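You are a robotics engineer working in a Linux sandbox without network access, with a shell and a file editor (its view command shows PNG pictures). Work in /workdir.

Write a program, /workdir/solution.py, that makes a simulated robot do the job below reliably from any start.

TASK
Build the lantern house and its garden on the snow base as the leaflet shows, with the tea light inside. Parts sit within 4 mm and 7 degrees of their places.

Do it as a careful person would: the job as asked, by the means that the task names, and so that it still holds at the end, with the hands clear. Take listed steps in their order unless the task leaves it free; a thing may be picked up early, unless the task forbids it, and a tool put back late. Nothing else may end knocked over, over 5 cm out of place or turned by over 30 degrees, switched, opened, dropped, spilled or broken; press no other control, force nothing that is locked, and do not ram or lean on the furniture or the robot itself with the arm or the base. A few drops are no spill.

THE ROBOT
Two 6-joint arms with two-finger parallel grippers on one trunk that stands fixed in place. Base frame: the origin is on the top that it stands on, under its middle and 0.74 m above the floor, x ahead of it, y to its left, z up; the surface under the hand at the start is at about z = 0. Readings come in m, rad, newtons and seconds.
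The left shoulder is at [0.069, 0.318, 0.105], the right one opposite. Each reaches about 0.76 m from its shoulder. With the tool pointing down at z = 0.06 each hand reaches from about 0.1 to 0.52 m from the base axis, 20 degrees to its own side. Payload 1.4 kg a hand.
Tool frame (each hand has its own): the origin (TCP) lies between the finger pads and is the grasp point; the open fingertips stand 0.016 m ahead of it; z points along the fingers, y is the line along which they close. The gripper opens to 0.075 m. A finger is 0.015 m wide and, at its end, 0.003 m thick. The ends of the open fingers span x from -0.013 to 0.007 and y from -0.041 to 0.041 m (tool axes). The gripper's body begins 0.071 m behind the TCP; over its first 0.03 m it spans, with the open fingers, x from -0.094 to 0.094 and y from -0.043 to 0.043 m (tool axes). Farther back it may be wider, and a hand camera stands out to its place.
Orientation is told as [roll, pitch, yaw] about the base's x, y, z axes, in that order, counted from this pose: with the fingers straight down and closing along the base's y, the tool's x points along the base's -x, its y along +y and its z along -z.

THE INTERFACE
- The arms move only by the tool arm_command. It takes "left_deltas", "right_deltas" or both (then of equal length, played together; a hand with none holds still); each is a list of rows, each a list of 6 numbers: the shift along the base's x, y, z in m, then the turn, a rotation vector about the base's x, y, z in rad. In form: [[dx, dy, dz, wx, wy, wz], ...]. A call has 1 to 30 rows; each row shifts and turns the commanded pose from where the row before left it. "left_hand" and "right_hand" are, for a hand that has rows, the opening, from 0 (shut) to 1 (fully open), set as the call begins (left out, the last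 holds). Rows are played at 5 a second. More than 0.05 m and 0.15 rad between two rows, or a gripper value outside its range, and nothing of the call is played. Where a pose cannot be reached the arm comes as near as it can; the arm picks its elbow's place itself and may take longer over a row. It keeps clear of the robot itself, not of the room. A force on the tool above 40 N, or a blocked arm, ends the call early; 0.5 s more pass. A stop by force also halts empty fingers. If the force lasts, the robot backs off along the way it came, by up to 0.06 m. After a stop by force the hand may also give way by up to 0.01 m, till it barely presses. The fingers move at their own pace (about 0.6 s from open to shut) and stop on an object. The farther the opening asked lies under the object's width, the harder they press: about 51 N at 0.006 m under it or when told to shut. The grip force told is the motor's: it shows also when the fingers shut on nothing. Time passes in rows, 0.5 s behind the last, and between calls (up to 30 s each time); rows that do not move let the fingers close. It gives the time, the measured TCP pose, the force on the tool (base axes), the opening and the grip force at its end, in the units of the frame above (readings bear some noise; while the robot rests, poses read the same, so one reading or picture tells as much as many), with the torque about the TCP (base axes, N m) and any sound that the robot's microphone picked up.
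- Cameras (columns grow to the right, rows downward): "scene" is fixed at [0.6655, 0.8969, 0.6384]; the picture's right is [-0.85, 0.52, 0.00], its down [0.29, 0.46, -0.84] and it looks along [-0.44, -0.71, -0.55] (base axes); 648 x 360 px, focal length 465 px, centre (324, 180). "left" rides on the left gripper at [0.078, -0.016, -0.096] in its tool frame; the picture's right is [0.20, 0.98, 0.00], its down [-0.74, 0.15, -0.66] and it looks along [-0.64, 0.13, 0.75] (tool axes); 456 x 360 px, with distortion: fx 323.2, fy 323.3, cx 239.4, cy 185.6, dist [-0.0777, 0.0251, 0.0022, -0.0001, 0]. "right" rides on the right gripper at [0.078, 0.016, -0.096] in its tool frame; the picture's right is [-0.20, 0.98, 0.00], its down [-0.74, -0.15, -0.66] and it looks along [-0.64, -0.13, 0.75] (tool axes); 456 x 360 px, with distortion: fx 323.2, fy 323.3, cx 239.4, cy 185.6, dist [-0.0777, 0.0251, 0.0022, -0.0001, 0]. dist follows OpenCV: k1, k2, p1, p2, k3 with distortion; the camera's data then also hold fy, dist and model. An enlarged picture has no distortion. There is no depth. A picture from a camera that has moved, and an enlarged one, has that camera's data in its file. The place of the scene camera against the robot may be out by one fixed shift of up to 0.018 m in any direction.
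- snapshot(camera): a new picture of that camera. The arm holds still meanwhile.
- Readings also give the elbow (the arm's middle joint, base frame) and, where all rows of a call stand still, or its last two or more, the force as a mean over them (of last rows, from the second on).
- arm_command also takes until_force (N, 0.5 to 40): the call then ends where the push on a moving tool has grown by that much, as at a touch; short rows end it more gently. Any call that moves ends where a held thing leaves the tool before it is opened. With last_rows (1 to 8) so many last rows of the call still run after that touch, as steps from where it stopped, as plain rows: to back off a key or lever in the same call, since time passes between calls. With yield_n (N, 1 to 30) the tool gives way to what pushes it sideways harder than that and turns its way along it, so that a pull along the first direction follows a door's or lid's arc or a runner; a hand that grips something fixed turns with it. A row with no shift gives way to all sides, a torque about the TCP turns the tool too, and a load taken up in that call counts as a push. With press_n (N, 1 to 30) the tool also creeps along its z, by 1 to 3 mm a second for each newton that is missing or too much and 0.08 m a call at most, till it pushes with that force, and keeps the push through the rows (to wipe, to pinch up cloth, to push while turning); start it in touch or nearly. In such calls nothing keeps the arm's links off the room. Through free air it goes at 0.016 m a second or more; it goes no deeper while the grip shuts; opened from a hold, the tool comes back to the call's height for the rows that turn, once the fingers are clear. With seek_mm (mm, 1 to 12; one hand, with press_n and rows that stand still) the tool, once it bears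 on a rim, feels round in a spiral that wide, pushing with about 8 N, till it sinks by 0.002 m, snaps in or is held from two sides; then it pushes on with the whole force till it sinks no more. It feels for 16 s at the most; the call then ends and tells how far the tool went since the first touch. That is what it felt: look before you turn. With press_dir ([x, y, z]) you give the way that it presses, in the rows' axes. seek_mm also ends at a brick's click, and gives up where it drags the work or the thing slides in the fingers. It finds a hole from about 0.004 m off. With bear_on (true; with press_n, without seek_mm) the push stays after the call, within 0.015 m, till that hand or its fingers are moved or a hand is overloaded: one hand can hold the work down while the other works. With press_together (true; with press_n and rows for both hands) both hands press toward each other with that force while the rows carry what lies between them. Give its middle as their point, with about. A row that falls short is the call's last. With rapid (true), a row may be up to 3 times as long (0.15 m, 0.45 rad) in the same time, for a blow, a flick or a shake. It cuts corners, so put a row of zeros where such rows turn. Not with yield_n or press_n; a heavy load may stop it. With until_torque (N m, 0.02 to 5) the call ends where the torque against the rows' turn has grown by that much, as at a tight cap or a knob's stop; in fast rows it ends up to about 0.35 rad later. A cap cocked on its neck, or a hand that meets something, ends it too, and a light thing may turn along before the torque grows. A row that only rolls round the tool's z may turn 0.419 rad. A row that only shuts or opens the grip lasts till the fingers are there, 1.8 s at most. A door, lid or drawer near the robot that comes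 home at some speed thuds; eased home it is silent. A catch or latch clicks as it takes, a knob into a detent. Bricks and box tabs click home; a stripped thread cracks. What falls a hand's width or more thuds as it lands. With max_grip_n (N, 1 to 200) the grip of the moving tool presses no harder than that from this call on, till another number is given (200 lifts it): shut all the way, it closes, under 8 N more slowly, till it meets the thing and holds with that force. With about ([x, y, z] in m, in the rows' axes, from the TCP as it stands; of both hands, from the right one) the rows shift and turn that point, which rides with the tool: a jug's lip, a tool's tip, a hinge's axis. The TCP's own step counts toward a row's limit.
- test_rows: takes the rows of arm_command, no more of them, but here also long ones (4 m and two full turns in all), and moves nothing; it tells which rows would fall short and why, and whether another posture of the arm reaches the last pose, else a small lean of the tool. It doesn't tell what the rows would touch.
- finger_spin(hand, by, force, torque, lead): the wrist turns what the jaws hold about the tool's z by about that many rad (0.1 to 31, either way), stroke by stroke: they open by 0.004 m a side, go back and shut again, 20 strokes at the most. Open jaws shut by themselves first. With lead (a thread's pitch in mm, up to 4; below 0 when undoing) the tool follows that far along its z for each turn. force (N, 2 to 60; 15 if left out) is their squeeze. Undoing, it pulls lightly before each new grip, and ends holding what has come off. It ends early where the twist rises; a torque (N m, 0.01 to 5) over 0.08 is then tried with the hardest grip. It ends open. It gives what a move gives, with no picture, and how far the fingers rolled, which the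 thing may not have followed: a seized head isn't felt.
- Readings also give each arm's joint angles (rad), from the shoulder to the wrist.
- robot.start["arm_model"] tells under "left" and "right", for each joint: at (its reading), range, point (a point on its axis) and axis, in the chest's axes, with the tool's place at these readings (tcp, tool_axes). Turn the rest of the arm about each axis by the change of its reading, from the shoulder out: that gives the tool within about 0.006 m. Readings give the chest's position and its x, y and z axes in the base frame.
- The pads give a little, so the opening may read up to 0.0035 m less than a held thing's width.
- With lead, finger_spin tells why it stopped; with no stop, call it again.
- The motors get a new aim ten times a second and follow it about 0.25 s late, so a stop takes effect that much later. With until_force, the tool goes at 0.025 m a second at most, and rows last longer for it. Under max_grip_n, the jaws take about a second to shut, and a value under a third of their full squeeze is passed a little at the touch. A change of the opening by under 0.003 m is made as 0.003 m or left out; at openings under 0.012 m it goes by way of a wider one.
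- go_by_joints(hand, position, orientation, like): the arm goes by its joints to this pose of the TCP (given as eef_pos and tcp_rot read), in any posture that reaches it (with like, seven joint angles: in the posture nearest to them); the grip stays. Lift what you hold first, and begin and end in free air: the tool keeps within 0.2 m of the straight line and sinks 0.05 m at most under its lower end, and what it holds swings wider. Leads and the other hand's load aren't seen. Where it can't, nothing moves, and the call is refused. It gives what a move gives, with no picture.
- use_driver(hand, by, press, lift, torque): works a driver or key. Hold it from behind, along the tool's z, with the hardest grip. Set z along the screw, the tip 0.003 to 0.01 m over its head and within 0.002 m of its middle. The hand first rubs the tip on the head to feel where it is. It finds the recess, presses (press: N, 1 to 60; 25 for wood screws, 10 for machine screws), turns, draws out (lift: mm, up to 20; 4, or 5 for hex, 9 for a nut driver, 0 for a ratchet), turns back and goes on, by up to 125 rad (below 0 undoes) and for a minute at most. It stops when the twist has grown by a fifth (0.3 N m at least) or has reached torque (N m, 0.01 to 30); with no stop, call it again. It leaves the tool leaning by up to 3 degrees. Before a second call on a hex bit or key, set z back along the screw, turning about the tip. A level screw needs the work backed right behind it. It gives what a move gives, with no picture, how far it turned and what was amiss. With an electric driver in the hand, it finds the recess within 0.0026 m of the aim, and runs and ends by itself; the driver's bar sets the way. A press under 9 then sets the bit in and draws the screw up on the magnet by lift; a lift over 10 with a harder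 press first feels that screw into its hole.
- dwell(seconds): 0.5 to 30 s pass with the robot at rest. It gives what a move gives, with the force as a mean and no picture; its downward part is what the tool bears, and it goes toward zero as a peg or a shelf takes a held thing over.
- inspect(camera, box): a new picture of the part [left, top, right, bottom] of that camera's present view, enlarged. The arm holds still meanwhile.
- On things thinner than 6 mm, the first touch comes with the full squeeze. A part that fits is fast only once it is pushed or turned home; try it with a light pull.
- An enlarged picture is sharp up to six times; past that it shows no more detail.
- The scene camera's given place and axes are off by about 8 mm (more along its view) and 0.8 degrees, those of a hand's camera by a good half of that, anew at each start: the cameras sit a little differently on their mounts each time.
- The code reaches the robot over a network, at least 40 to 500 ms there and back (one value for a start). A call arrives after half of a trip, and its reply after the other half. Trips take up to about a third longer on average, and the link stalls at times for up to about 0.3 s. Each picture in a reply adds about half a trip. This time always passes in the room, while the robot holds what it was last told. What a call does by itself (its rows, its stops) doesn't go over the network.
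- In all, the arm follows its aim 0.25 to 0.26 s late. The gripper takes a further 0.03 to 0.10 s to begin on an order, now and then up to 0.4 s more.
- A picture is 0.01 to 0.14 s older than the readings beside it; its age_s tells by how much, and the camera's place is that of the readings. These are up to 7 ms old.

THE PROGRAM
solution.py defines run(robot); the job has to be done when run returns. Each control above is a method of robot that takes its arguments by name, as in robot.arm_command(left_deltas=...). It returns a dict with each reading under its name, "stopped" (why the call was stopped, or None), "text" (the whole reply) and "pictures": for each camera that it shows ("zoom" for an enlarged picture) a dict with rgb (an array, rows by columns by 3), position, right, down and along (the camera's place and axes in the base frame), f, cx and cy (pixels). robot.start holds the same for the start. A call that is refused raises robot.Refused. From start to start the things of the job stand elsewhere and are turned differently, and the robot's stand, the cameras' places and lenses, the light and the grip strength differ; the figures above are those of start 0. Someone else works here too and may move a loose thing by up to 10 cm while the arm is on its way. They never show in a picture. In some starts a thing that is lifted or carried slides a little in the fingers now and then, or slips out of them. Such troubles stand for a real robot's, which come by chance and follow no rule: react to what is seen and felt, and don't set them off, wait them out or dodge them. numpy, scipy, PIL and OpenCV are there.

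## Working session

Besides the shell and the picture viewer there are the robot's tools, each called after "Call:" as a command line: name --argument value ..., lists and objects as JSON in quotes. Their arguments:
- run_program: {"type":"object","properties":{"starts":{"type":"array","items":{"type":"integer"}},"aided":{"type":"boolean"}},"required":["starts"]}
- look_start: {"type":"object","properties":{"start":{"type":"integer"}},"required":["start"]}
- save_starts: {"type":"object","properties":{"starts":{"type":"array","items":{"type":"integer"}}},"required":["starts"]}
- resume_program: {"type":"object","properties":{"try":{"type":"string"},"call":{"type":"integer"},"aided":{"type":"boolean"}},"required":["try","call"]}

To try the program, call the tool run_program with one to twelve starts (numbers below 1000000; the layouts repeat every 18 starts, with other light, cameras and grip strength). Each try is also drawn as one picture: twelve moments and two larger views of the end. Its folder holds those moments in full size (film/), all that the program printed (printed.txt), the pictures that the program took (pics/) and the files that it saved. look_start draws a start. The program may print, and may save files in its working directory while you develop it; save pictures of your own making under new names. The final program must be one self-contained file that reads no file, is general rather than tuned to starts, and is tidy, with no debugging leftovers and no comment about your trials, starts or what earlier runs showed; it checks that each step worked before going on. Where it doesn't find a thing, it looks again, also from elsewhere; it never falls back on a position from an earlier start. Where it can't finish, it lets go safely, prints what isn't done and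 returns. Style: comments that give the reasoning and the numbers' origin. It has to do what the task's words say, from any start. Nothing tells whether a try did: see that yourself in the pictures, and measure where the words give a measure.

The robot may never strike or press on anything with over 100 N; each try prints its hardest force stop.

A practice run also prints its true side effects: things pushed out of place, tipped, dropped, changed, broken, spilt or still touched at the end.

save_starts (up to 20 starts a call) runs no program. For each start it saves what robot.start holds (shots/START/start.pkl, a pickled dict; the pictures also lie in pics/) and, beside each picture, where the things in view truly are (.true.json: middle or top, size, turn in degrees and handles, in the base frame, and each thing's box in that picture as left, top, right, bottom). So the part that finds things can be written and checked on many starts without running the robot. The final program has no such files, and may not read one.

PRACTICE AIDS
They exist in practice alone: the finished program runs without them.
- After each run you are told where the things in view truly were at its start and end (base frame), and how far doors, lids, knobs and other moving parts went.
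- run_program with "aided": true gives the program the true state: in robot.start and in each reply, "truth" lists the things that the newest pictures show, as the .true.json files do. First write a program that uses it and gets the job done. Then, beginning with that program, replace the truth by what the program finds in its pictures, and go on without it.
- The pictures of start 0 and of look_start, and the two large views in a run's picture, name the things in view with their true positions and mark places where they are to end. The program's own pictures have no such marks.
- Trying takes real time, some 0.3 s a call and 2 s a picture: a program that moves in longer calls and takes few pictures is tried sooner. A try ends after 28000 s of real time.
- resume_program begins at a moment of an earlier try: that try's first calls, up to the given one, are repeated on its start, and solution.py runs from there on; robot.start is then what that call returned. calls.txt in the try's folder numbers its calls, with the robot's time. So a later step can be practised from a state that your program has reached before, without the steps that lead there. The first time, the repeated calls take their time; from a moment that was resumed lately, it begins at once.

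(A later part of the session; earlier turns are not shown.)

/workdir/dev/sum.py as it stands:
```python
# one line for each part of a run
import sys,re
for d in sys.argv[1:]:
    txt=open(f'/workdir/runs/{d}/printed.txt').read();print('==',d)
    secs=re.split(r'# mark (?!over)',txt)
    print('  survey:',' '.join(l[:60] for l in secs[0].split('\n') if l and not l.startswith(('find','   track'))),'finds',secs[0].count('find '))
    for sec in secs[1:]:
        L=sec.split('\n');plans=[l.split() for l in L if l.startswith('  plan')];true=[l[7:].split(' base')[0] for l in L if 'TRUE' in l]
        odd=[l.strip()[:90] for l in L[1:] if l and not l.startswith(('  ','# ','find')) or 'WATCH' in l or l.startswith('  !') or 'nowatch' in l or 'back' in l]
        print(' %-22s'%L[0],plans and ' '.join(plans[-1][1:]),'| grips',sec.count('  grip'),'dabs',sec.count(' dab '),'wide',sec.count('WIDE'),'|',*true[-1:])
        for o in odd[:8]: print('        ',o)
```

Call:
run_program --starts '[59,65,77,83,55,57]' --aided true

```text
start 59: the program ran to its end; ended at 751 s after 211 calls; force stops 0; side effects: none; picture: runs/036_start59/film.png
truly, at the start (base frame, m): snow base middle [0.332, 0.175, 0.01], turned -136.0 degrees; battery tea light middle [0.284, 0.317, 0.019], turned -143.0 degrees; red door gable middle [0.489, 0.354, 0.066], turned -155.0 degrees; white back gable middle [0.512, 0.304, 0.066], turned -155.0 degrees; side wall middle [0.442, 0.454, 0.043], turned -155.0 degrees; side wall middle [0.465, 0.404, 0.043], turned -155.0 degrees; picket fence middle [0.419, 0.504, 0.029], turned -155.0 degrees; grey roof middle [0.408, 0.014, 0.04], turned -135.0 degrees; orange chimney middle [0.217, 0.054, 0.021], turned 119.0 degrees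; tall fir tree middle [0.26, -0.003, 0.055], turned 46.0 degrees; small fir tree middle [0.035, 0.127, 0.013], turned 173.0 degrees; wooden snowman middle [0.338, -0.199, 0.038], turned 34.0 degrees; star post middle [0.173, -0.108, 0.063], turned -127.0 degrees; black top hat middle [0.195, 0.222, 0.009], turned -151.0 degrees; garden block middle [0.194, -0.08, 0.008], turned -127.0 degrees; lantern house leaflet middle [0.58, -0.053, 0.133], turned -135.0 degrees
truly, at the end (base frame, m): snow base middle [0.332, 0.175, 0.01], turned -136.0 degrees; battery tea light middle [0.334, 0.248, 0.039], turned 123.0 degrees; red door gable middle [0.489, 0.354, 0.066], turned -155.0 degrees; white back gable middle [0.512, 0.304, 0.066], turned -155.0 degrees; side wall middle [0.442, 0.454, 0.043], turned -155.0 degrees; side wall middle [0.465, 0.404, 0.043], turned -155.0 degrees; picket fence middle [0.419, 0.504, 0.029], turned -155.0 degrees; grey roof middle [0.408, 0.014, 0.04], turned -135.0 degrees; orange chimney middle [0.217, 0.054, 0.021], turned 119.0 degrees; tall fir tree middle [0.277, 0.126, 0.036], turned -150.0 degrees; small fir tree middle [0.297, 0.071, 0.048], turned 29.0 degrees; wooden snowman middle [0.338, -0.199, 0.038], turned 34.0 degrees; star post middle [0.173, -0.108, 0.063], turned -127.0 degrees; black top hat middle [0.195, 0.222, 0.009], turned -151.0 degrees
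k l tea light  0.86 88 [-0.  -1.7 -0.2] [-0.1 -0.1  0. ]
  plan left 2.7 0 5 
   track l tea light  0.81 83 [-2.6  0.3 -0.5] [ 0.1 -0.2 -0. ]
  grip [-0.  -0.2  0.5  0.1  0.1 -0. ] gap 36.7 38.0
DROP tea light [0.317 0.257 0.132] 108
emulated slip; trying again
   track l tea light WIDE 0.11 11 [ 3.4  0.9 -0. ] [ 0. -0.  0.]
find tea light 0.4 0.01 [0.045 0.009 0.02 ]
find tea light 0.06 0.0 [0.049 0.008 0.02 ]
find tea light 0.05 0.04 [-0.007 -0.046 -0.   ]
find tea light 0.02 0 False
find tea light 0.02 0.02 [ 0.009 -0.057  0.002]
find tea light 0.04 0.04 [-0.046  0.017  0.02 ]
find tea light 0.03 0.04 [-0.021 -0.005  0.019]
find tea light 0.04 0.02 [ 0.028  0.025 -0.003]
find tea light 0.03 0.03 [ 0.012  0.012 -0.002]
find tea light 0.03 0.02 [-0.013 -0.028 -0.   ]
the tea light is nowhere to be seen; trying again
   track r tea light WIDE 0.11 11 [ 15.7 -11.9   0. ] [ 0.  0. -0.]
find tea light 0.03 0.15 [-0.019 -0.037 -0.015]
there is no hold on the tea light; trying again
there is no hold on the tea light; trying again
there is no hold on the tea light; trying again
there is no hold on the tea light; trying again
there is no hold on the tea light; trying again
there is no hold on the tea light; trying again
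there is no hold on the tea light; trying again
there is no hold on the tea light; trying again
TROUBLE the tea light does not get into its place
# mark tall tree 186 264
  plan left 1.2 0 15 
   track l tall tree  0.88 158 [-0.8 -0.9 -0.8] [-0.1  0.5 -0.2]
  plan left 1.2 0 15 
   track l tall tree  0.59 93 [0.1 0.9 0.7] [ 0.2 -0.1 -0. ]
  grip [-0.3  0.3 -0.   0.1  0.  -0.1] gap 42.0 44.0
DROP tall tree [0.366 0.152 0.133] 196
  WATCH 197 small tree (array([0.298, 0.073, 0.048]), 1) -> [0.297 0.071 0.048] 5 29.0
emulated slip; trying again
   track l tall tree WIDE 0.01 2 [  4.4 -19.7   0.6] [0.  0.  0.6]
find tall tree 0.2 0.02 [0.033 0.021 0.026]
find tall tree 0.08 0.11 [ 0.012 -0.007  0.   ]
find tall tree 0.07 0.13 [ 0.01  -0.006  0.001]
there is no hold on the tall tree; trying again
there is no hold on the tall tree; trying again
there is no hold on the tall tree; trying again
there is no hold on the tall tree; trying again
there is no hold on the tall tree; trying again
there is no hold on the tall tree; trying again
there is no hold on the tall tree; trying again
there is no hold on the tall tree; trying again
there is no hold on the tall tree; trying again
TROUBLE the tall tree does not get into its place
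END
cpu 292 calls 211 pics 78

start 65: the program ran to its end; ended at 599 s after 209 calls; force stops 0; side effects: lh man is still touched; picture: runs/036_start65/film.png
truly, at the start (base frame, m): snow base middle [0.3, 0.341, 0.01], turned -38.0 degrees; battery tea light middle [0.093, 0.176, 0.019], turned -163.0 degrees; red door gable middle [0.578, 0.353, 0.066], turned -143.0 degrees; white back gable middle [0.611, 0.309, 0.066], turned -143.0 degrees; side wall middle [0.512, 0.441, 0.043], turned -143.0 degrees; side wall middle [0.545, 0.397, 0.043], turned -143.0 degrees; picket fence middle [0.479, 0.485, 0.029], turned -143.0 degrees; grey roof middle [0.362, 0.097, 0.04], turned -48.0 degrees; orange chimney middle [0.0, 0.18, 0.021], turned -46.0 degrees; tall fir tree middle [0.137, -0.114, 0.055], turned -33.0 degrees; small fir tree middle [0.215, 0.206, 0.038], turned -73.0 degrees; wooden snowman middle [0.183, -0.154, 0.016], turned -168.0 degrees; star post middle [0.192, -0.013, 0.063], turned -137.0 degrees; black top hat middle [0.095, -0.009, 0.009], turned -9.0 degrees; garden block middle [0.218, 0.011, 0.008], turned -137.0 degrees; lantern house leaflet middle [0.556, -0.004, 0.133], turned -135.0 degrees
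truly, at the end (base frame, m): snow base middle [0.3, 0.341, 0.01], turned -38.0 degrees; battery tea light middle [0.093, 0.176, 0.019], turned -163.0 degrees; red door gable middle [0.578, 0.353, 0.066], turned -143.0 degrees; white back gable middle [0.611, 0.309, 0.066], turned -143.0 degrees; side wall middle [0.512, 0.441, 0.043], turned -143.0 degrees; side wall middle [0.545, 0.397, 0.043], turned -143.0 degrees; picket fence middle [0.479, 0.485, 0.029], turned -143.0 degrees; grey roof middle [0.362, 0.097, 0.04], turned -48.0 degrees; orange chimney middle [0.0, 0.18, 0.021], turned -46.0 degrees; tall fir tree middle [0.137, -0.114, 0.055], turned -33.0 degrees; small fir tree middle [0.215, 0.206, 0.038], turned -73.0 degrees; wooden snowman middle [0.329, 0.256, 0.049], turned -39.0 degrees; star post middle [0.192, -0.013, 0.063], turned -137.0 degrees; black top hat middle [0.095, -0.009, 0.009], turned -9.0 degrees; wall block middle [0.548, 0.393, 0.008], turned -143.0 degrees; garden block middle [0.218, 0.011, 0.008], turned -137.0 degrees
  0.88 133 [-0.1  0.1  0.2] [0. 0. 0.]
   track r snowman  0.56 22 [ 0.5 -0.6  0.3] [-0.5 -0.3 -0. ]
   track l snowman  0.16 14 [-2.2 -0.1 -1.5] [ 0.  -0.2  0.1]
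   fused [ 0.4 -0.5  0.4 -0.3 -0.1  0. ] [ 0.1 -0.1 -0.  -0.2 -0.2 -0. ] 0.3
   = foot [ -5.4   3.1 -16.6] true-est [ -9. -12.   9.] tilt 42 0.6
   home False [-5.4  3.1 -6.6] [ 0.8 -1.  -0.2]
   track l base  0.96 371 [-0.4 -0.2 -0. ] [ 0.  -0.  -0.1]
   track r base  0.82 95 [-0.1 -0.   0.2] [-0.  -0.  -0.1]
   track r snowman  0.53 35 [ 0.3 -0.7  0.8] [-0.3 -0.3 -0. ]
   track l snowman  0.13 11 [-1.6 -0.1 -1.1] [ 0.1 -0.1  0. ]
   fused [ 0.5 -0.6  0.7 -0.2 -0.2  0. ] [-0.2 -0.1  0.2 -0.1 -0.2 -0. ] 0.4
   = foot [ 0.6  2.1 -2.5] true-est [-10. -12.   8.] tilt 43 0.6
   dab [ 3.2  4.5 -5.7] [ -1.4   4.3 -11.7] [ 0.8 -0.6 -0.2]
     on [ -2.4   3.5 -16.3] [-0.5  0.5  0.2]
     on [ -3.9   5.6 -16.9] [-0.6  0.1  0.2]
   track l base  0.97 349 [0.1 0.  0.1] [-0. -0.  0.]
   track r base  0.9 135 [-0.1  0.   0.2] [0.  0.  0.1]
   track r snowman  0.53 20 [-0.2  0.  -0.2] [-0.1 -0.1 -0. ]
   track l snowman  0.14 13 [-0.7  0.1 -0.6] [-0.1 -0.1  0. ]
   fused [-0.2  0.1 -0.3 -0.1 -0.1  0. ] [-0.1 -0.   0.  -0.  -0.1 -0. ] 0.1
   = foot [ -5.5   5.3 -17.2] true-est [ -9. -12.   8.] tilt 43 0.3
   home False [-5.5  5.3 -7.2] [-0.6  0.1  0.2]
   dab [ 1.3  2.3 -6.2] [ -2.7   1.9 -13. ] [ 0.  -0.4  0.4]
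     on [ -4.3   2.  -16.5] [ 0.5 -1.3  0.3]
     on [ -5.    2.8 -18. ] [0.8 0.8 0.6]
   track l base  0.98 352 [-0.2 -0.7 -0.1] [ 0.  -0.  -0.1]
   track r base  0.89 134 [-0.1 -0.   0.2] [0. 0. 0.]
   track r snowman  0.53 18 [ 0.1 -0.3  0.1] [ 0.1 -0.  -0. ]
   track l snowman  0.12 10 [-1.1  0.1 -0.9] [-0.2 -0.1 -0. ]
   = foot [ -7.    3.3 -18. ] true-est [-10. -12.   9.] tilt 45 0.2
[:1]) or self.sight()
                            ~~~~~~~~~~^^
  File "solution.py", line 1905, in sight
    shot = job.look(self.arm)
  File "solution.py", line 2411, in _keep
    ALL.append(_look(sc,*a))
               ~~~~~^^^^^^^
  File "solution.py", line 1459, in look
    shot = arm.look(*window)
  File "solution.py", line 1182, in look
    shot = Shot(self, self.robot.snapshot(camera=self.hand)["pictures"][self.hand])
                      ~~~~~~~~~~~~~~~~~~~^^^^^^^^^^^^^^^^^^
  File "solution.py", line 2382, in f
    if s.n-s.__dict__.get('since',s.n)>150: raise RuntimeError('too long')
                                            ^^^^^^^^^^^^^^^^^^^^^^^^^^^^^^
RuntimeError: too long

cpu 134 calls 209 pics 62

start 77: the program ran to its end; ended at 660 s after 209 calls; force stops 1, the hardest at 46 N; side effects: lh side0 is still touched; picture: runs/036_start77/film.png
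truly, at the start (base frame, m): snow base middle [0.332, 0.175, 0.01], turned -136.0 degrees; battery tea light middle [0.284, 0.317, 0.019], turned -143.0 degrees; red door gable middle [0.489, 0.354, 0.066], turned -155.0 degrees; white back gable middle [0.512, 0.304, 0.066], turned -155.0 degrees; side wall middle [0.442, 0.454, 0.043], turned -155.0 degrees; side wall middle [0.465, 0.404, 0.043], turned -155.0 degrees; picket fence middle [0.419, 0.504, 0.029], turned -155.0 degrees; grey roof middle [0.408, 0.014, 0.04], turned -135.0 degrees; orange chimney middle [0.217, 0.054, 0.021], turned 119.0 degrees; tall fir tree middle [0.26, -0.003, 0.055], turned 46.0 degrees; small fir tree middle [0.035, 0.127, 0.013], turned 173.0 degrees; wooden snowman middle [0.338, -0.199, 0.038], turned 34.0 degrees; star post middle [0.173, -0.108, 0.063], turned -127.0 degrees; black top hat middle [0.195, 0.222, 0.009], turned -151.0 degrees; garden block middle [0.194, -0.08, 0.008], turned -127.0 degrees; lantern house leaflet middle [0.58, -0.053, 0.133], turned -135.0 degrees
truly, at the end (base frame, m): snow base middle [0.328, 0.175, 0.01], turned -136.0 degrees; battery tea light middle [0.284, 0.317, 0.019], turned -143.0 degrees; red door gable middle [0.489, 0.354, 0.066], turned -155.0 degrees; white back gable middle [0.512, 0.304, 0.066], turned -155.0 degrees; side wall middle [0.317, 0.296, 0.713], turned -2.0 degrees; side wall middle [0.465, 0.404, 0.043], turned -155.0 degrees; picket fence middle [0.419, 0.504, 0.029], turned -155.0 degrees; grey roof middle [0.408, 0.014, 0.04], turned -135.0 degrees; orange chimney middle [0.217, 0.054, 0.021], turned 119.0 degrees; tall fir tree middle [0.432, 0.209, 0.065], turned -36.0 degrees; small fir tree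 middle [0.294, 0.073, 0.048], turned -76.0 degrees; wooden snowman middle [0.338, -0.199, 0.038], turned 34.0 degrees; star post middle [0.173, -0.108, 0.063], turned -127.0 degrees; black top hat middle [0.195, 0.222, 0.009], turned -151.0 degrees
. ]
find left wall 0.15 0.14 [ 0.007  0.004 -0.   ]
  plan left 0.8 0 -5 
   track l left wall  0.5 129 [3.8 2.9 0.4] [-0.2  0.2  2.9]
  plan left 0.9 0 -5 
   track l left wall WIDE 0.46 114 [ 2.9  5.8 -0.1] [ 3.1 -2.7  0.5]
  grip [-1.1  0.5 -0.5  0.1  0.1  0.1] gap 4.2 5.0
  watch 200 0.97 0.92 0.33 [-0.5  -0.77 -0.4 ] 0.13
   track l base  0.96 220 [-0.1 -1.3 -3. ] [ 0.   0.3 -0. ]
   track r base  0.95 281 [2.  1.7 2.7] [ 0.5 -0.2  0.2]
   track r left wall WIDE 0.39 81 [ 1.5 15.6  3.9] [ 1.7  0.8 11.4]
   track l left wall WIDE 0.46 66 [ 0.3  0.4 -0.9] [0.7 3.3 0.5]
   = foot [-4.   2.  25.1] true-est [-5. -0.  2.] tilt 89 3.3
# mark over left wall 199 168
   track l base  0.96 215 [0.4 0.7 0.6] [0.1 0.  0.2]
   track r base  0.94 265 [ 0.3 -0.3  0.1] [ 0.  -0.1 -0. ]
   track r left wall WIDE 0.46 94 [ -7.1  13.9 -10.6] [  2.5  -1.8 -16.6]
   track l left wall WIDE 0.65 60 [32.8 -0.5 -3.3] [ -10.4 -103.9   -3.4]
   = foot [22.9  7.5 76.3] true-est [  6.  -3. -26.] tilt 91 103.8
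  ! 206 stopped in row 26 (left hand): the force on the tool passed its limit at 46 N (the readings are from after the stop); the commanded pose is now the measured one []
  WATCH 207 base (array([0.332, 0.175, 0.01 ]), 0) -> [0.332 0.173 0.015] 2 -137.0
  WATCH 207 tall tree (array([0.434, 0.211, 0.065]), 0) -> [0.43  0.208 0.074] 4 -21.0
  WATCH 207 small tree (array([0.298, 0.073, 0.048]), 0) -> [0.295 0.071 0.05 ] 2 -77.0
the left arm stopped: stopped in row 26 (left hand): the force on the tool passed its limit at 46 N (the readings are from after the stop); the commanded pose is now the measured one; trying again
the left wall cannot be set down as it is held; trying again
the left wall cannot be set down as it is held; trying again
the left wall cannot be set down as it is held; trying again
the left wall cannot be set down as it is held; trying again
the left wall cannot be set down as it is held; trying again
the left wall cannot be set down as it is held; trying again
the left wall cannot be set down as it is held; trying again
the left wall cannot be set down as it is held; trying again
TROUBLE the left wall does not get into its place
the left wall cannot be set down as it is held
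  WATCH 208 base (array([0.332, 0.173, 0.015]), 2) -> [0.328 0.175 0.01 ] 0 -136.0
  WATCH 208 tall tree (array([0.43 , 0.208, 0.074]), 4) -> [0.432 0.209 0.065] 3 -36.0
  WATCH 208 small tree (array([0.295, 0.071, 0.05 ]), 2) -> [0.294 0.073 0.048] 0 -76.0
END
cpu 171 calls 209 pics 65

start 83: the program ran to its end; ended at 913 s after 263 calls; force stops 0; side effects: none; picture: runs/036_start83/film.png
truly, at the start (base frame, m): snow base middle [0.3, 0.341, 0.01], turned -38.0 degrees; battery tea light middle [0.093, 0.176, 0.019], turned -163.0 degrees; red door gable middle [0.578, 0.353, 0.066], turned -143.0 degrees; white back gable middle [0.611, 0.309, 0.066], turned -143.0 degrees; side wall middle [0.512, 0.441, 0.043], turned -143.0 degrees; side wall middle [0.545, 0.397, 0.043], turned -143.0 degrees; picket fence middle [0.479, 0.485, 0.029], turned -143.0 degrees; grey roof middle [0.362, 0.097, 0.04], turned -48.0 degrees; orange chimney middle [0.0, 0.18, 0.021], turned -46.0 degrees; tall fir tree middle [0.137, -0.114, 0.055], turned -33.0 degrees; small fir tree middle [0.215, 0.206, 0.038], turned -73.0 degrees; wooden snowman middle [0.183, -0.154, 0.016], turned -168.0 degrees; star post middle [0.192, -0.013, 0.063], turned -137.0 degrees; black top hat middle [0.095, -0.009, 0.009], turned -9.0 degrees; garden block middle [0.218, 0.011, 0.008], turned -137.0 degrees; lantern house leaflet middle [0.556, -0.004, 0.133], turned -135.0 degrees
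truly, at the end (base frame, m): snow base middle [0.3, 0.341, 0.01], turned -38.0 degrees; battery tea light middle [0.093, 0.176, 0.019], turned -163.0 degrees; red door gable middle [0.372, 0.281, 0.052], turned -17.0 degrees; white back gable middle [0.611, 0.311, 0.066], turned -142.0 degrees; side wall middle [0.509, 0.441, 0.043], turned -142.0 degrees; side wall middle [0.543, 0.398, 0.043], turned -142.0 degrees; picket fence middle [0.475, 0.484, 0.029], turned -142.0 degrees; grey roof middle [0.362, 0.097, 0.04], turned -48.0 degrees; tall fir tree middle [0.137, -0.114, 0.055], turned -33.0 degrees; wooden snowman middle [0.347, 0.25, 0.048], turned -38.0 degrees; star post middle [0.192, -0.013, 0.063], turned -137.0 degrees; wall block middle [0.546, 0.394, 0.008], turned -142.0 degrees; garden block middle [0.218, 0.011, 0.008], turned -137.0 degrees
0. ]
   track r snowman  0.86 149 [-0.2 -0.2 -0.3] [-2.   1.2  0.1]
   track l snowman  0.61 78 [-0.2 -0.2 -0.2] [-0.3  0.1 -0. ]
   fused [-0.  -0.1 -0.1 -0.9  0.6 -0. ] [ 0.   0.  -0.1 -0.8  0.6  0.1] 1.0
   = foot [ -0.   -0.3 -10.3] true-est [ 0. -0.  0.] tilt 0 1.4
   sits True True [-0.2  0.4 -0.3 -1.1 -0.2 -0.1]
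   track r base  0.97 259 [-1.5  0.7 -0.9] [ 0.1 -0.1  0.1]
   track r snowman  0.71 124 [ 0.4  0.5 -0.8] [0.3 0.1 0.2]
   face 0 -38 5.9
  TRUE [0. 0. 0.] foot 0.01 tilt 0 yaw 0 base [0.3, 0.341] -38.0
# mark red gable 112 120
  plan left 3.6 1 -30 
   track l rack  0.92 552 [ 1.3 -1.2 -1.5] [-0.1 -0.  -0.2]
   track l red gable  0.89 191 [-0.2  0.  -0.3] [ 0.1  0.2 -0.3]
  plan left 3.6 1 -30 
   track l red gable WIDE 0.65 124 [-3.5  5.  -0.4] [1.6 2.2 3.2]
  WATCH 124 fence (array([0.479, 0.485, 0.029]), 0) -> [0.475 0.484 0.029] 0 -142.0
  grip [ 0.2 -0.1 -0.6 -0.   0.2  0. ] gap 4.0 5.0
DROP red gable [0.49  0.369 0.136] 126
  WATCH 127 snowman (array([0.348, 0.253, 0.048]), 0) -> [0.347 0.25  0.048] 4 -38.0
emulated slip; trying again
   track l red gable WIDE 0.12 36 [12.3  0.6  0.3] [-0.1  0.  -2.6]
find red gable 0.06 0.01 [-0.07  -0.04   0.002]
find red gable 0.07 0.0 [-0.043  0.039  0.   ]
find red gable 0.03 0.02 [-0.046  0.06   0.002]
the red gable is nowhere to be seen; trying again
   track l red gable WIDE 0.12 36 [-1.6 -7.9 -0. ] [ 0.   0.1 -0.5]
find red gable 0.04 0.01 [ 0.083 -0.04   0.002]
the red gable is nowhere to be seen; trying again
   track l red gable WIDE 0.18 53 [ 4.3 11.4  0.1] [0.  0.  7.8]
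find red gable 0.03 0.01 [-0.073  0.014 -0.001]
the red gable is nowhere to be seen; trying again
   track l red gable WIDE 0.3 37 [ 6.9 -2.4  0.1] [0.  0.  0.6]
find red gable 0.04 0.04 [0.036 0.009 0.001]
 return self.go_to_any(arm, postures) and self.look(arm, *window)
                                             ~~~~~~~~~^^^^^^^^^^^^^^
  File "solution.py", line 2411, in _keep
    ALL.append(_look(sc,*a))
               ~~~~~^^^^^^^
  File "solution.py", line 1459, in look
    shot = arm.look(*window)
  File "solution.py", line 1182, in look
    shot = Shot(self, self.robot.snapshot(camera=self.hand)["pictures"][self.hand])
                      ~~~~~~~~~~~~~~~~~~~^^^^^^^^^^^^^^^^^^
  File "solution.py", line 2382, in f
    if s.n-s.__dict__.get('since',s.n)>150: raise RuntimeError('too long')
                                            ^^^^^^^^^^^^^^^^^^^^^^^^^^^^^^
RuntimeError: too long

cpu 291 calls 263 pics 103

start 55: the program ran to its end; ended at 745 s after 268 calls; force stops 0; side effects: none; picture: runs/036_start55/film.png
truly, at the start (base frame, m): snow base middle [0.281, -0.147, 0.01], turned -85.0 degrees; battery tea light middle [0.246, -0.409, 0.019], turned 32.0 degrees; red door gable middle [0.338, 0.096, 0.066], turned -90.0 degrees; side wall middle [0.228, 0.096, 0.043], turned -90.0 degrees; side wall middle [0.283, 0.096, 0.043], turned -90.0 degrees; picket fence middle [0.173, 0.095, 0.029], turned -90.0 degrees; grey roof middle [0.455, -0.2, 0.04], turned 87.0 degrees; orange chimney middle [0.102, -0.104, 0.021], turned -180.0 degrees; tall fir tree middle [0.471, -0.489, 0.055], turned -111.0 degrees; small fir tree middle [0.2, -0.343, 0.038], turned 96.0 degrees; wooden snowman middle [0.292, -0.555, 0.038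], turned -66.0 degrees; star post middle [0.422, -0.41, 0.063], turned -84.0 degrees; black top hat middle [0.188, -0.495, 0.009], turned 141.0 degrees; wall block middle [0.288, 0.096, 0.008], turned -90.0 degrees; garden block middle [0.419, -0.376, 0.008], turned -84.0 degrees
truly, at the end (base frame, m): snow base middle [0.281, -0.147, 0.01], turned -85.0 degrees; battery tea light middle [0.295, -0.14, 0.032], turned -72.0 degrees; red door gable middle [0.338, 0.096, 0.066], turned -90.0 degrees; white back gable middle [0.393, 0.097, 0.066], turned -90.0 degrees; side wall middle [0.228, 0.096, 0.043], turned -90.0 degrees; side wall middle [0.283, 0.096, 0.043], turned -90.0 degrees; grey roof middle [0.455, -0.2, 0.04], turned 87.0 degrees; orange chimney middle [0.102, -0.104, 0.021], turned -180.0 degrees; tall fir tree middle [0.471, -0.489, 0.055], turned -111.0 degrees; small fir tree middle [0.34, -0.237, 0.048], turned 116.0 degrees; wooden snowman middle [0.25, -0.242, 0.048], turned -85.0 degrees; star post middle [0.422, -0.41, 0.063], turned -84.0 degrees; garden block middle [0.419, -0.376, 0.008], turned -84.0 degrees; wall block middle [0.288, 0.096, 0.008], turned -90.0 degrees; lantern house leaflet middle [0.646, -0.16, 0.133], turned -90.0 degrees
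r small tree  0.92 138 [-0.1 -1.5 -0.2] [ 0.  -0.  -0.2]
  grip [ 0.8 -0.1 -0.  -0.  -0.  -0.1] gap 6.8 8.0
   track r small tree  0.95 139 [-0.1 -0.2  0.5] [ 0.3 -0.3 -0.4]
  meet 500 58 [ 0.14 -0.02  0.38] [0.26 0.46]
  plan left 8.1 0 -45 PASS True
   track r small tree  0.73 106 [-0.1 -0.1  0.2] [ 0.  -0.1  0.1]
  watch 1 0.83 1.0 0.24 [-0.64  0.09 -0.76] 0.14
   track l small tree  0.41 56 [-0.8  2.9 -0.3] [ 2.  -0.4  4.1]
   track l small tree  0.74 128 [ 3.8  1.4 -0. ] [-0.9 -1.  -6.3]
  grip [ 0.5  0.2  0.1 -0.1  0.   0.2] gap 31.1 33.0
  watch 23 0.97 0.65 0.32 [-0.53 -0.84 -0.09] -0.07
   track l base  0.88 50 [ 1.3  3.3 -0.9] [-0.3  0.2  0.7]
   track r base  0.92 181 [2.  0.7 1.4] [ 0.4  0.  -0.4]
   track r small tree  0.76 100 [-0.3 -0.3 -0.7] [ 1.2 -0.1 -0. ]
   track l small tree  0.3 43 [0.2 0.1 1.4] [-0.1  0.1 -0. ]
   fused [-0.3 -0.3 -0.7  0.9  0.1 -0. ] [-0.  -0.   0.   0.3 -0.2  0. ] 0.6
   = foot [ 3.1 -2.7 19.1] true-est [-0.  0. -1.] tilt 1 1.0
# mark over small tree 253 183
   track l base  0.91 62 [ 0.  -0.5  0.3] [-0.2  0.1 -0.2]
   track r base  0.9 151 [ 0.2 -0.1  0.1] [-0.  0.  0.]
   track r small tree  0.76 97 [0.4 0.8 0.3] [ 1.2  0.1 -0. ]
   track l small tree  0.29 42 [-0.5  0.4  0.7] [-0.3 -0.2 -0. ]
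   fused [ 0.2  0.5  0.4  0.9  0.2 -0. ] [ 0.2  0.3 -0.1  0.3 -0.2  0. ] 0.6
   = foot [-1.7  0.1  3.1] true-est [-0.  1. -1.] tilt 1 0.7
   dab [ 0.   0.1 -0. ] [ 0.8 -1.5 -2.3] [-0.6  1.4 -0.7]
     on [ 1.  -0.6 -8.5] [-1.2  3.9  0.4]
     on [ 0.9 -1.  -8.9] [ 0.  -0.2 -0.2]
   track l base  0.88 63 [-0.3 -1.1 -0.2] [-0.2 -0.  -0.2]
   track r base  0.81 92 [ 0.2 -0.1  0.1] [-0. -0. -0.]
   track r small tree  0.8 90 [ 0.5  0.  -0.1] [0.9 0.1 0. ]
   track l small tree  0.16 20 [0.2 0.1 0.4] [ 0.1 -0.  -0.1]
   fused [ 0.3 -0.1 -0.   0.6  0.2 -0. ] [ 0.1  0.1 -0.1  0.3 -0.1  0. ] 0.4
   = foot [-0.4 -0.3 -9.2] true-est [-1.  2. -0.] tilt 0 0.5
   home True [-0.4 -0.3  0.8] [ 0.  -0.2 -0.2]
   track l base  0.81 58 [-0.7 -1.   1.4] [-0.1 -0.  -0.1]
   track r base  0.73 121 [ 0.1 -0.1  0.1] [-0. -0.  0.]
   track r small tree  0.95 148 [ 0.9  1.3 -0.7] [-0.2 -0.1  0. ]
   track l small tree  0.88 140 [ 0.5 -1.1 -0.3] [ 0.1  0.3 -0. ]
   fused [-0.7  0.9  0.5 -0.2 -0.3  0.1] [ 1.1  1.5 -1.  -0.  -0.1 -0.1] 0.8
   = foot [ 0.2 -0.2 -9.7] true-est [-0.  1.  0.] tilt 0 0.9
   sits True True [ 0.2  0.1  0.3  0.  -0.1  0. ]
  TRUE [-0.  1.  1.] foot 0.01 tilt 0 yaw -159 base [0.281, -0.147] -85.0
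END
cpu 185 calls 268 pics 86

start 57: the program ran to its end; ended at 992 s after 267 calls; force stops 0; side effects: lh fence is still touched; picture: runs/036_start57/film.png
truly, at the start (base frame, m): snow base middle [0.3, 0.04, 0.01], turned -90.0 degrees; battery tea light middle [0.181, -0.19, 0.019], turned -163.0 degrees; red door gable middle [0.403, 0.297, 0.066], turned -74.0 degrees; white back gable middle [0.456, 0.312, 0.066], turned -74.0 degrees; side wall middle [0.297, 0.267, 0.043], turned -74.0 degrees; side wall middle [0.35, 0.282, 0.043], turned -74.0 degrees; picket fence middle [0.244, 0.252, 0.029], turned -74.0 degrees; grey roof middle [0.46, 0.059, 0.04], turned -95.0 degrees; orange chimney middle [0.156, -0.06, 0.021], turned -12.0 degrees; tall fir tree middle [0.387, -0.341, 0.055], turned 118.0 degrees; small fir tree middle [0.126, -0.01, 0.038], turned 64.0 degrees; star post middle [0.4, -0.201, 0.063], turned -89.0 degrees; black top hat middle [0.419, -0.278, 0.009], turned 1.0 degrees; wall block middle [0.355, 0.284, 0.008], turned -74.0 degrees; garden block middle [0.399, -0.166, 0.008], turned -89.0 degrees; lantern house leaflet middle [0.641, 0.112, 0.133], turned -91.0 degrees
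truly, at the end (base frame, m): snow base middle [0.3, 0.04, 0.01], turned -90.0 degrees; battery tea light middle [0.181, -0.19, 0.019], turned -163.0 degrees; red door gable middle [0.403, 0.297, 0.066], turned -74.0 degrees; white back gable middle [0.456, 0.312, 0.066], turned -74.0 degrees; side wall middle [0.297, 0.267, 0.043], turned -74.0 degrees; side wall middle [0.35, 0.282, 0.043], turned -74.0 degrees; picket fence middle [0.231, 0.122, 0.055], turned -93.0 degrees; grey roof middle [0.46, 0.059, 0.04], turned -95.0 degrees; orange chimney middle [0.156, -0.06, 0.021], turned -12.0 degrees; tall fir tree middle [0.387, -0.341, 0.055], turned 118.0 degrees; small fir tree middle [0.126, -0.01, 0.038], turned 64.0 degrees; wooden snowman middle [0.621, -0.156, 0.038], turned 52.0 degrees; star post middle [0.28, 0.135, 0.067], turned -89.0 degrees; wall block middle [0.355, 0.284, 0.008], turned -74.0 degrees; garden block middle [0.399, -0.166, 0.008], turned -89.0 degrees; lantern house leaflet middle [0.641, 0.113, 0.133], turned -91.0 degrees
05 0.08 [-0.    -0.001  0.004]
find fence 0.06 0.12 [ 0.002 -0.001 -0.003]
find fence 0.08 0.01 [-0.035  0.041  0.001]
find fence 0.09 0.11 [-0.001 -0.001 -0.   ]
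find fence 0.06 0.01 [ 0.011 -0.033  0.003]
find fence 0.09 0.1 [-0.004 -0.002  0.   ]
find fence 0.08 0.09 [-0.009 -0.002  0.001]
find fence 0.08 0.09 [-0.003 -0.002 -0.001]
find fence 0.07 0.11 [-0.003 -0.005 -0.   ]
find fence 0.07 0.09 [-0.001 -0.003 -0.003]
find fence 0.07 0.11 [-0.001 -0.002 -0.002]
find fence 0.08 0.03 [-0.049 -0.035  0.   ]
find fence 0.08 0.09 [-0.001 -0.002  0.   ]
find fence 0.08 0.08 [ 0.002 -0.002 -0.001]
the fence is nowhere to be seen; trying again
   track l fence  0.1 24 [ 1.1 -5.2 -0.9] [ 0. -0.  0.]
find fence 0.07 0.02 [-0.005 -0.036  0.003]
find fence 0.18 0.04 [-0.017 -0.004 -0.005]
find fence 0.13 0.11 [ 0.016 -0.031 -0.013]
find fence 0.13 0.07 [ 0.002 -0.002 -0.001]
find fence 0.12 0.07 [-0.002 -0.002 -0.   ]
find fence 0.12 0.09 [-0.017  0.032  0.005]
find fence 0.11 0.03 [ 0.037 -0.002  0.004]
find fence 0.11 0.05 [-0.004 -0.001  0.002]
find fence 0.11 0.04 [0.05  0.005 0.004]
find fence 0.1 0.08 [-0.004  0.004 -0.001]
find fence 0.1 0.12 [-0.002 -0.004 -0.   ]
  plan left 0.3 0 5 
   track l fence  0.42 97 [-3.3  1.9 -0.8] [ 0.1 -0.1 -2.6]
  plan left 0.3 0 5 
   track l fence WIDE 0.47 111 [0.9 2.9 0.2] [3.4 2.5 2.2]
  grip [-0.1  0.9  0.9 -0.1  0.  -0.1] gap 4.6 5.0
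  watch 68 0.83 0.92 0.4 [-0.65 -0.55 -0.53] 0.22
   track l base  0.8 183 [ 2.2  0.7 -1.7] [0.2 0.6 0. ]
   track r base  0.98 256 [3.  1.5 6.9] [ 0.1 -0.5 -0.2]
   track r fence  0.28 49 [0.9 1.5 3.3] [ 0.7 -2.5 -0. ]
   track l fence WIDE 0.54 53 [-3.  -0.5 -2.3] [ 1.3 36.9 -2.5]
   = foot [-21.5  -3.2  29.9] true-est [ 6.  1. -3.] tilt 176 37.0
# mark over fence 266 359
(aim)
    ~~~~~~~~~~^^^^^
  File "solution.py", line 1946, in poise
    self.arm.follow([tool], 0.004)
    ~~~~~~~~~~~~~~~^^^^^^^^^^^^^^^
  File "solution.py", line 1142, in follow
    self.send([*line(self.command, commands[0], stride, 5 * stride), *commands[1:]])
    ~~~~~~~~~^^^^^^^^^^^^^^^^^^^^^^^^^^^^^^^^^^^^^^^^^^^^^^^^^^^^^^^^^^^^^^^^^^^^^^^
  File "solution.py", line 1121, in send
    reply = self.robot.arm_command(**{self.hand + "_deltas": rows[first:first + 30]}, **options)
  File "solution.py", line 2382, in f
    if s.n-s.__dict__.get('since',s.n)>150: raise RuntimeError('too long')
                                            ^^^^^^^^^^^^^^^^^^^^^^^^^^^^^^
RuntimeError: too long

cpu 359 calls 267 pics 103
```

```bash
cd /workdir; python dev/sum.py 036_start59 036_start65 036_start77 036_start83 036_start55 036_start57 | cut -c1-170
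```

```text
== 036_start59
  survey:  finds 9
 small tree 55 103      left 4.6 0 -5 PASS True | grips 2 dabs 1 wide 0 | [ 0. -0.  0.] foot 0.01 tilt 1 yaw 164
 tea light 97 119       left 2.7 0 5 | grips 1 dabs 0 wide 2 |
         DROP tea light [0.317 0.257 0.132] 108
         emulated slip; trying again
         the tea light is nowhere to be seen; trying again
         there is no hold on the tea light; trying again
         there is no hold on the tea light; trying again
         there is no hold on the tea light; trying again
         there is no hold on the tea light; trying again
         there is no hold on the tea light; trying again
 tall tree 186 264      left 1.2 0 15 | grips 1 dabs 0 wide 1 |
         DROP tall tree [0.366 0.152 0.133] 196
         WATCH 197 small tree (array([0.298, 0.073, 0.048]), 1) -> [0.297 0.071 0.048] 5 29.0
         emulated slip; trying again
         there is no hold on the tall tree; trying again
         there is no hold on the tall tree; trying again
         there is no hold on the tall tree; trying again
         there is no hold on the tall tree; trying again
         there is no hold on the tall tree; trying again
== 036_start65
  survey:  finds 9
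 snowman 58 97          left 1.8 1 20 PASS True | grips 2 dabs 32 wide 5 |
         the snowman does not go into its place; trying again
         [:1]) or self.sight()
         RuntimeError: too long
         cpu 134 calls 209 pics 62
== 036_start77
  survey:  finds 9
 small tree 58 105      left 4.6 0 0 PASS True | grips 2 dabs 1 wide 0 | [ 0. -0.  1.] foot 0.01 tilt 0 yaw 60
 tall tree 102 123      left 1.5 0 15 PASS True | grips 3 dabs 2 wide 2 | [-0. -0. -0.] foot 0.01 tilt 0 yaw 116
         DROP tall tree [0.302 0.014 0.098] 113
         emulated slip; trying again
 left wall 168 153      left 0.9 0 -5 | grips 2 dabs 0 wide 6 |
         DROP left wall [0.425 0.468 0.09 ] 179
         emulated slip; trying again
         ! 206 stopped in row 26 (left hand): the force on the tool passed its limit at 46 N (the r
         WATCH 207 base (array([0.332, 0.175, 0.01 ]), 0) -> [0.332 0.173 0.015] 2 -137.0
         WATCH 207 tall tree (array([0.434, 0.211, 0.065]), 0) -> [0.43  0.208 0.074] 4 -21.0
         WATCH 207 small tree (array([0.298, 0.073, 0.048]), 0) -> [0.295 0.071 0.05 ] 2 -77.0
         the left arm stopped: stopped in row 26 (left hand): the force on the tool passed its limi
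         the left wall cannot be set down as it is held; trying again
== 036_start83
  survey:  finds 9
 snowman 55 99          left 1.8 1 20 PASS True | grips 2 dabs 1 wide 0 | [0. 0. 0.] foot 0.01 tilt 0 yaw 0
 red gable 112 120      left 3.6 1 -30 | grips 1 dabs 0 wide 5 |
         WATCH 124 fence (array([0.479, 0.485, 0.029]), 0) -> [0.475 0.484 0.029] 0 -142.0
         DROP red gable [0.49  0.369 0.136] 126
         WATCH 127 snowman (array([0.348, 0.253, 0.048]), 0) -> [0.347 0.25  0.048] 4 -38.0
         emulated slip; trying again
         the red gable is nowhere to be seen; trying again
         the red gable is nowhere to be seen; trying again
         the red gable is nowhere to be seen; trying again
         return self.go_to_any(arm, postures) and self.look(arm, *window)
== 036_start55
  survey:  finds 10
 tea light 61 110       left 9.7 0 -15 PASS True | grips 3 dabs 1 wide 4 | [-1. -0.  0.] foot 0.013 tilt 0 yaw 13
         DROP tea light [ 0.265 -0.387  0.118] 71
         emulated slip; trying again
 snowman 121 126        left 4.5 1 -40 PASS True | grips 3 dabs 1 wide 1 | [-0.  1. -0.] foot 0.01 tilt 0 yaw 0
         DROP snowman [ 0.315 -0.463  0.134] 134
         WATCH 135 hat (array([ 0.188, -0.495,  0.009]), 0) -> [ 0.148 -0.499  0.009] 0 -178.0
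         emulated slip; trying again
 small tree 198 153     left 8.1 0 -45 PASS True | grips 3 dabs 1 wide 0 | [-0.  1.  1.] foot 0.01 tilt 0 yaw -159
         DROP small tree [ 0.2   -0.344  0.07 ] 209
         emulated slip; trying again
         END
         cpu 185 calls 268 pics 86
== 036_start57
  survey:  finds 10
 star 56 123            left 1.6 0 25 PASS True | grips 3 dabs 1 wide 2 | [ 2. -2.  1.] foot 0.009 tilt 4 yaw 1
         DROP star [ 0.431 -0.019  0.163] 66
         emulated slip; trying again
 fence 116 139          left 0.3 0 5 | grips 2 dabs 0 wide 3 |
         DROP fence [0.247 0.245 0.077] 128
         emulated slip; trying again
         the fence is nowhere to be seen; trying again
         (aim)
         RuntimeError: too long
         cpu 359 calls 267 pics 103
```

```bash
cd /workdir; sed -n '/# mark snowman/,$p' runs/036_start65/printed.txt | head -90 | cut -c1-150
```

```text
# mark snowman 58 97
   track l snowman  0.82 107 [-2.5 -3.  -0.2] [ 0.  -0.  -0.1]
   face 13 -49 0.0
   track l snowman  0.92 90 [ 1.4 -1.2 -0.7] [-0.1  0.1 -0.1]
   face 40 -61 -0.0
   track r snowman  0.81 139 [ 2.   2.9 -1.1] [ 0.1 -0.1  0.6]
   face 48 -179 4.4
  plan right 1.9 0 100 RELAY
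   track r snowman  0.85 158 [-0.2 -0.1 -0.8] [ 0.1 -0.1 -0.4]
  plan right 1.9 0 100 RELAY
   track r snowman  0.82 155 [-0.1  0.8 -0.3] [-0.  -0.   0.5]
  grip [ 0.3 -0.9  0.3  0.1  0.   0.1] gap 34.0 36.0
   track r snowman WIDE 0.7 110 [-0.5 -0.   0.6] [-0.   0.2 -0.2]
  meet 497 315 [0.33 0.04 0.22] [0.3  0.46]
  plan left 1.8 1 20 PASS True
   track r snowman  0.74 113 [ 0.6  0.2 -0.7] [-0.1  0.3  0. ]
  watch 111 1.0 1.0 0.25 [-0.25  0.37 -0.89] 0.52
   track l snowman  0.77 127 [ 0.7 -1.6  4.5] [-0.1 -0.5 -1.1]
   track l snowman  0.71 87 [-0.9  0.6 -1. ] [ 0.2  0.1 -0.1]
  grip [ 0.5 -0.5  0.4 -0.   0.1  0.1] gap 24.4 26.0
  watch 196 1.0 0.92 0.54 [-0.73  0.08 -0.68] 0.1
   track l base  0.98 204 [-1.3  0.1 -0.4] [-0.   0.2  0.1]
   track r base  0.98 263 [0.2 2.6 2.6] [ 0.3 -0.2  0.3]
   track r snowman  0.82 124 [ 1.2  1.  -0.7] [-0.6  0.  -0.1]
   track l snowman  0.56 60 [0.6 0.  1.2] [-0.1  0.4  0. ]
   fused [ 0.1 -0.   0.3 -0.4  0.1 -0. ] [ 0.1 -0.  -0.  -0.3  0.2 -0. ] 0.4
   = foot [-0.5  0.3 17.9] true-est [ 0. -1.  0.] tilt 1 0.4
# mark over snowman 95 110
   track l base  0.97 198 [ 0.1 -0.3  0.2] [ 0.   0.1 -0. ]
   track r base  0.96 246 [0.2 0.2 0.4] [ 0.  0. -0.]
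   track r snowman  0.82 120 [ 1.2  1.6 -1. ] [-0.7  0.5  0. ]
   track l snowman  0.64 67 [-0.4  0.1  0.1] [-0.1  0.2  0. ]
   fused [-0.   0.   0.1 -0.4  0.3 -0. ] [ 1.1  1.7 -0.9 -0.4  0.4  0.1] 0.6
   = foot [-1.4 -0.6  3.7] true-est [-0. -1.  0.] tilt 0 0.4
   dab [-0.1 -0.  -0. ] [-1.7  0.9 -0.4] [ 0.6 -1.1  2.2]
   dab [ 0.1 -0.  -0.3] [-0.9  0.7 -0.4] [-0.4 -0.5  1.1]
   dab [ 0.4 -0.4 -0.3] [ 0.   1.1 -0.6] [-2.8  0.9  1.2]
   dab [ 0.1 -0.9 -0.3] [-0.4 -1.  -0.6] [-0.1  0.7  1.3]
   dab [ 1.2  0.  -0.3] [ 0.3 -0.2 -0.5] [0.  0.  2.1]
   track l base  0.97 197 [-0.1 -0.4 -0.1] [ 0.   0.  -0.1]
   track r base  0.95 241 [0.8 0.5 1. ] [ 0.1 -0.  -0.1]
   track r snowman  0.86 124 [-1.6 -1.8 -0.8] [-4.4  3.5  0. ]
   track l snowman  0.45 46 [-1.6  0.2  0.3] [-0.1 -1.7  0. ]
   fused [-0.2  0.1  0.5 -1.4  1.3 -0.1] [ 0.5  0.9 -0.5 -1.6  1.2  0.2] 1.8
   = foot [-0.5 -4.1  2.9] true-est [ 0. -1.  1.] tilt 5 3.4
   dab [ 0.   0.2 -0.6] [-0.4 -1.  -0.6] [-0.1  0.3  2.7]
   dab [ 0.2  0.5 -0.6] [ 0.2  0.7 -0.9] [-0.1  0.1  1.6]
   dab [-0.9  0.5 -0.6] [-2.2  1.5 -0.9] [-2.5  0.3  0.4]
   dab [ 1.2 -0.3 -0.6] [ 0.5 -0.  -0.7] [ 0.9 -0.7  1.5]
   dab [ 0.   1.9 -0.6] [-0.5  3.3 -1.2] [ 0.9 -0.9  1.3]
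   track l base  0.97 207 [0.  0.1 0.2] [-0. -0.  0.]
   track r base  0.95 234 [0.4 0.2 0.6] [ 0.1 -0.  -0. ]
   track r snowman  0.81 103 [-3.2 -3.4  0.3] [-6.1  5.2  0.1]
   track l snowman  0.33 33 [0.2 0.  0.2] [ 0.  -0.   0.1]
   fused [-1.2 -0.6 -1.1 -3.7  3.4 -0.1] [-2.  -2.8  1.3 -2.5  1.8  0.1] 3.1
   = foot [-1.2 -0.4  2.4] true-est [-0. -4.  2.] tilt 9 4.5
   dab [-0.4  3.8 -1.8] [-1.5  3.9 -1.7] [-0.4 -0.2  2.3]
   dab [ 0.5  1.8 -1.8] [ 0.1  1.7 -1.9] [ 0.4 -0.1  3.2]
   dab [-0.   5.2 -1.9] [-0.5  5.5 -2.1] [1.1 0.6 1.5]
   dab [ 0.4  3.4 -1.8] [-0.2  3.8 -2. ] [-0.6  1.1  0.6]
   dab [-0.4  6.6 -1.8] [-1.1  7.3 -2.2] [ 0.5 -0.2  0.3]
   track l base  0.95 219 [ 0.1  0.5 -0.2] [-0.1 -0.   0.1]
   track r base  0.92 213 [0.3 0.2 0.3] [ 0.  0. -0.]
   track r snowman  0.68 65 [-0.8 -0.6 -0.8] [-0.3  0.3 -0. ]
   track l snowman  0.3 29 [ 0.3 -0.1 -0.1] [ 0.  -0.2  0.1]
   fused [-0.5 -0.2 -1.  -0.1  0.2 -0. ] [-0.3 -0.4  0.1 -0.2  0.2 -0. ] 0.4
   = foot [-1.2  4.2  1.5] true-est [ 0. -6.  3.] tilt 10 0.5
   dab [ 1.   4.3 -2.4] [ 0.2  3.5 -3. ] [ 0.4 -0.4  1.7]
   dab [ 0.3  6.4 -2.5] [ 0.   7.  -3.2] [0.4 0.2 1.4]
   dab [ 1.3  2.  -2.5] [ 0.7  1.1 -3.5] [-0.6  0.   1.1]
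   dab [ 0.8  4.8 -2.5] [ 0.5  5.2 -3.9] [-0.4  0.9  0.9]
     on [ 0.6 10.9 -5.4] [1.  0.4 3.1]
     on [ 0.5 13.1 -6. ] [ 0.4 -0.5  1.7]
   dab [-0.4  8.1 -2.5] [-3.5  5.4 -6.8] [-0.6  1.3 -0.3]
     on [-3.6  8.6 -7.8] [0.9 0.2 1.6]
the snowman does not go into its place; trying again
  watch 164 0.97 0.65 0.45 [-0.44 -0.49 -0.76] 0.38
   track l base  0.93 248 [-0.2 -1.3 -0.1] [-0.1  0.2 -0.2]
   track r base  0.9 118 [5.2 0.5 1.8] [ 0.1 -0.1 -0.2]
   track r snowman WIDE 0.78 65 [-11.3 -21.    6.8] [-21.9  14.3   1.2]
   track l snowman  0.27 24 [-2.1  0.1 -1.7] [-0.1 -0.2 -0. ]
   fused [  2.3 -15.1   3.3 -16.    2.3   1.5] [-13.6  -5.8   3.1  -6.   12.   -0.3] 10.9
   = foot [ 8.8 -9.  22.6] true-est [-6. -8.  3.] tilt 29 14.0
# mark over snowman 143 120
   track l base  0.97 305 [-0.5  1.1  0.6] [0.1 0.1 0.1]
   track r base  0.87 104 [-0.1  0.1  0.3] [ 0. -0.  0.]
   track r snowman WIDE 0.79 80 [-11.3  -5.8  -0.4] [-7.5 10.3 -0. ]
   track l snowman  0.16 16 [ 0.4 -0.1  0.5] [ 0.1  0.  -0. ]
   fused [-3.3 -3.  -3.3 -4.5  3.6  0.1] [-8.1 -2.8  2.7 -3.   6.6 -0.2] 4.6
   = foot [-0.5 -4.6  0.4] true-est [-5. -7.  6.] tilt 18 5.3
```

```bash
cd /workdir; grep -n "leaves\|left the\|slip\|fell\|thud" runs/*/printed.txt | grep -v emulated | cut -c1-260 | head -20; sed -n '/# mark tall tree/,$p' runs/035_start45/printed.txt | head -24 | cut -c1-220; cat dev/lg.py dev/sh2.py dev/tr.py
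```

```text
runs/035_start45/printed.txt:315:  ! 313 stopped in row 6 (right hand): the held thing left the tool; the commanded pose is now the measured one []
runs/035_start45/printed.txt:316:the right arm stopped: stopped in row 6 (right hand): the held thing left the tool; the commanded pose is now the measured one; trying again
# mark tall tree 295 238
  plan right 3.0 0 35 
   track r tall tree  0.9 156 [-0.8 -1.  -0. ] [ 0.2  0.3 -0.1]
  plan right 3.0 0 35 
   track r tall tree WIDE 0.27 36 [-1.   2.6  0. ] [ 1.  -0.6  0.5]
the tall tree is not where it was; trying again
   track r tall tree  0.89 159 [1.3 2.  0.1] [0. 0. 0.]
  plan right 3.0 0 35 
   track r tall tree  0.87 157 [-0.5  1.6 -1. ] [ 0.  -0.1  0.1]
  plan right 3.0 0 35 
   track r tall tree  0.33 44 [-2.7 -1.9  0.3] [-0.   0.4 -0. ]
  WATCH 311 tall tree (array([ 0.367, -0.378,  0.055]), 0) -> [ 0.364 -0.376  0.055] 5 -174.0
  grip [ 0.3 -0.3 -0.6 -0.1 -0.1  0.2] gap 42.2 44.0
  ! 313 stopped in row 6 (right hand): the held thing left the tool; the commanded pose is now the measured one []
the right arm stopped: stopped in row 6 (right hand): the held thing left the tool; the commanded pose is now the measured one; trying again
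   track r tall tree  0.0 0 [-0.1 -1.2  0.1] [0. 0. 0.]
find tall tree 0.04 0.07 [ 0.019  0.    -0.001]
find tall tree 0.16 0.37 [-0.006  0.007  0.007]
  plan right 11.8 0 100 RELAY
   track r tall tree  0.89 184 [ 1.4 -2.5 -1.1] [-0.   0.1  0.1]
  plan right 12.6 0 100 RELAY
   track r tall tree  0.91 144 [ 0.6  1.7 -1.4] [-0.  -0.3  0.2]
  grip [-0.3 -0.1 -0.2  0.  -0.2  0.1] gap 41.4 44.0
  WATCH 332 snowman (array([ 0.144, -0.18 ,  0.038]), 0) -> [ 0.103 -0.124  0.016] 102 0.0
from lib import *
d=sys.argv[1];a,b=int(sys.argv[2]),int(sys.argv[3])
shots,log,P,E=pickle.load(open(f'/workdir/runs/{d}/out.pkl','rb'))
for i,(k,kw,r) in enumerate(log[a-1:b],a):
    if k!='arm_command': print(i,k);continue
    h=[x for x in HANDS if x+'_deltas' in kw][0];D=np.array(kw[h+'_deltas'])
    print(i,h[0],len(D),(D[:,:3].sum(0)/MM).round(1),{x:y for x,y in kw.items() if 'deltas' not in x},'->',(np.array(r[h+'_eef_pos'])/MM).round(1),r[h+'_wrist_force'],round(r[h+'_finger_gap']/MM,1))
from lib import *
# sh2.py run call... : shots at 2x with fits, with occlusion
d=sys.argv[1];shots,log,P,E=pickle.load(open(f'/workdir/runs/{d}/out.pkl','rb'));K=kit();ims=[];Z=1.5 if len(sys.argv)<7 else 1
calls=[i for i,x in enumerate(log,1) if x[0] in('snapshot','inspect')]
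for c in sys.argv[2:]:
    x=shots[calls.index(int(c))];p=repic(x);im=cv2.resize(gam(p.rgb,0.75),None,fx=Z,fy=Z,interpolation=cv2.INTER_CUBIC)
    last={n:p.pose@T for n,T,s in x[10]}
    for n,T in last.items(): overlay(p,K[n].body,T,[(K[m].body,U,0) for m,U in last.items() if m!=n],s=Z,im=im,col=(255,0,255) if n!='base' else (0,0,255))
    cv2.putText(im,c,(4,16),0,0.5,(255,255,0),1);ims.append(im)
grid(ims,2 if Z>1 else 3)
from lib import *
d=sys.argv[1]
shots,log,P,E=pickle.load(open(f'/workdir/runs/{d}/out.pkl','rb'))
last={}
for i,(k,kw,r) in enumerate(log,1):
    for t in r.get('truth',[]):
        n=NAMES.get(t['name'],t['name'])
        if n not in sys.argv[2:]:continue
        v=(t['centre'],t['yaw'],t['tilt'])
        if v not in last.setdefault(n,[]): print(i,k,n,v);last[n].append(v)
```

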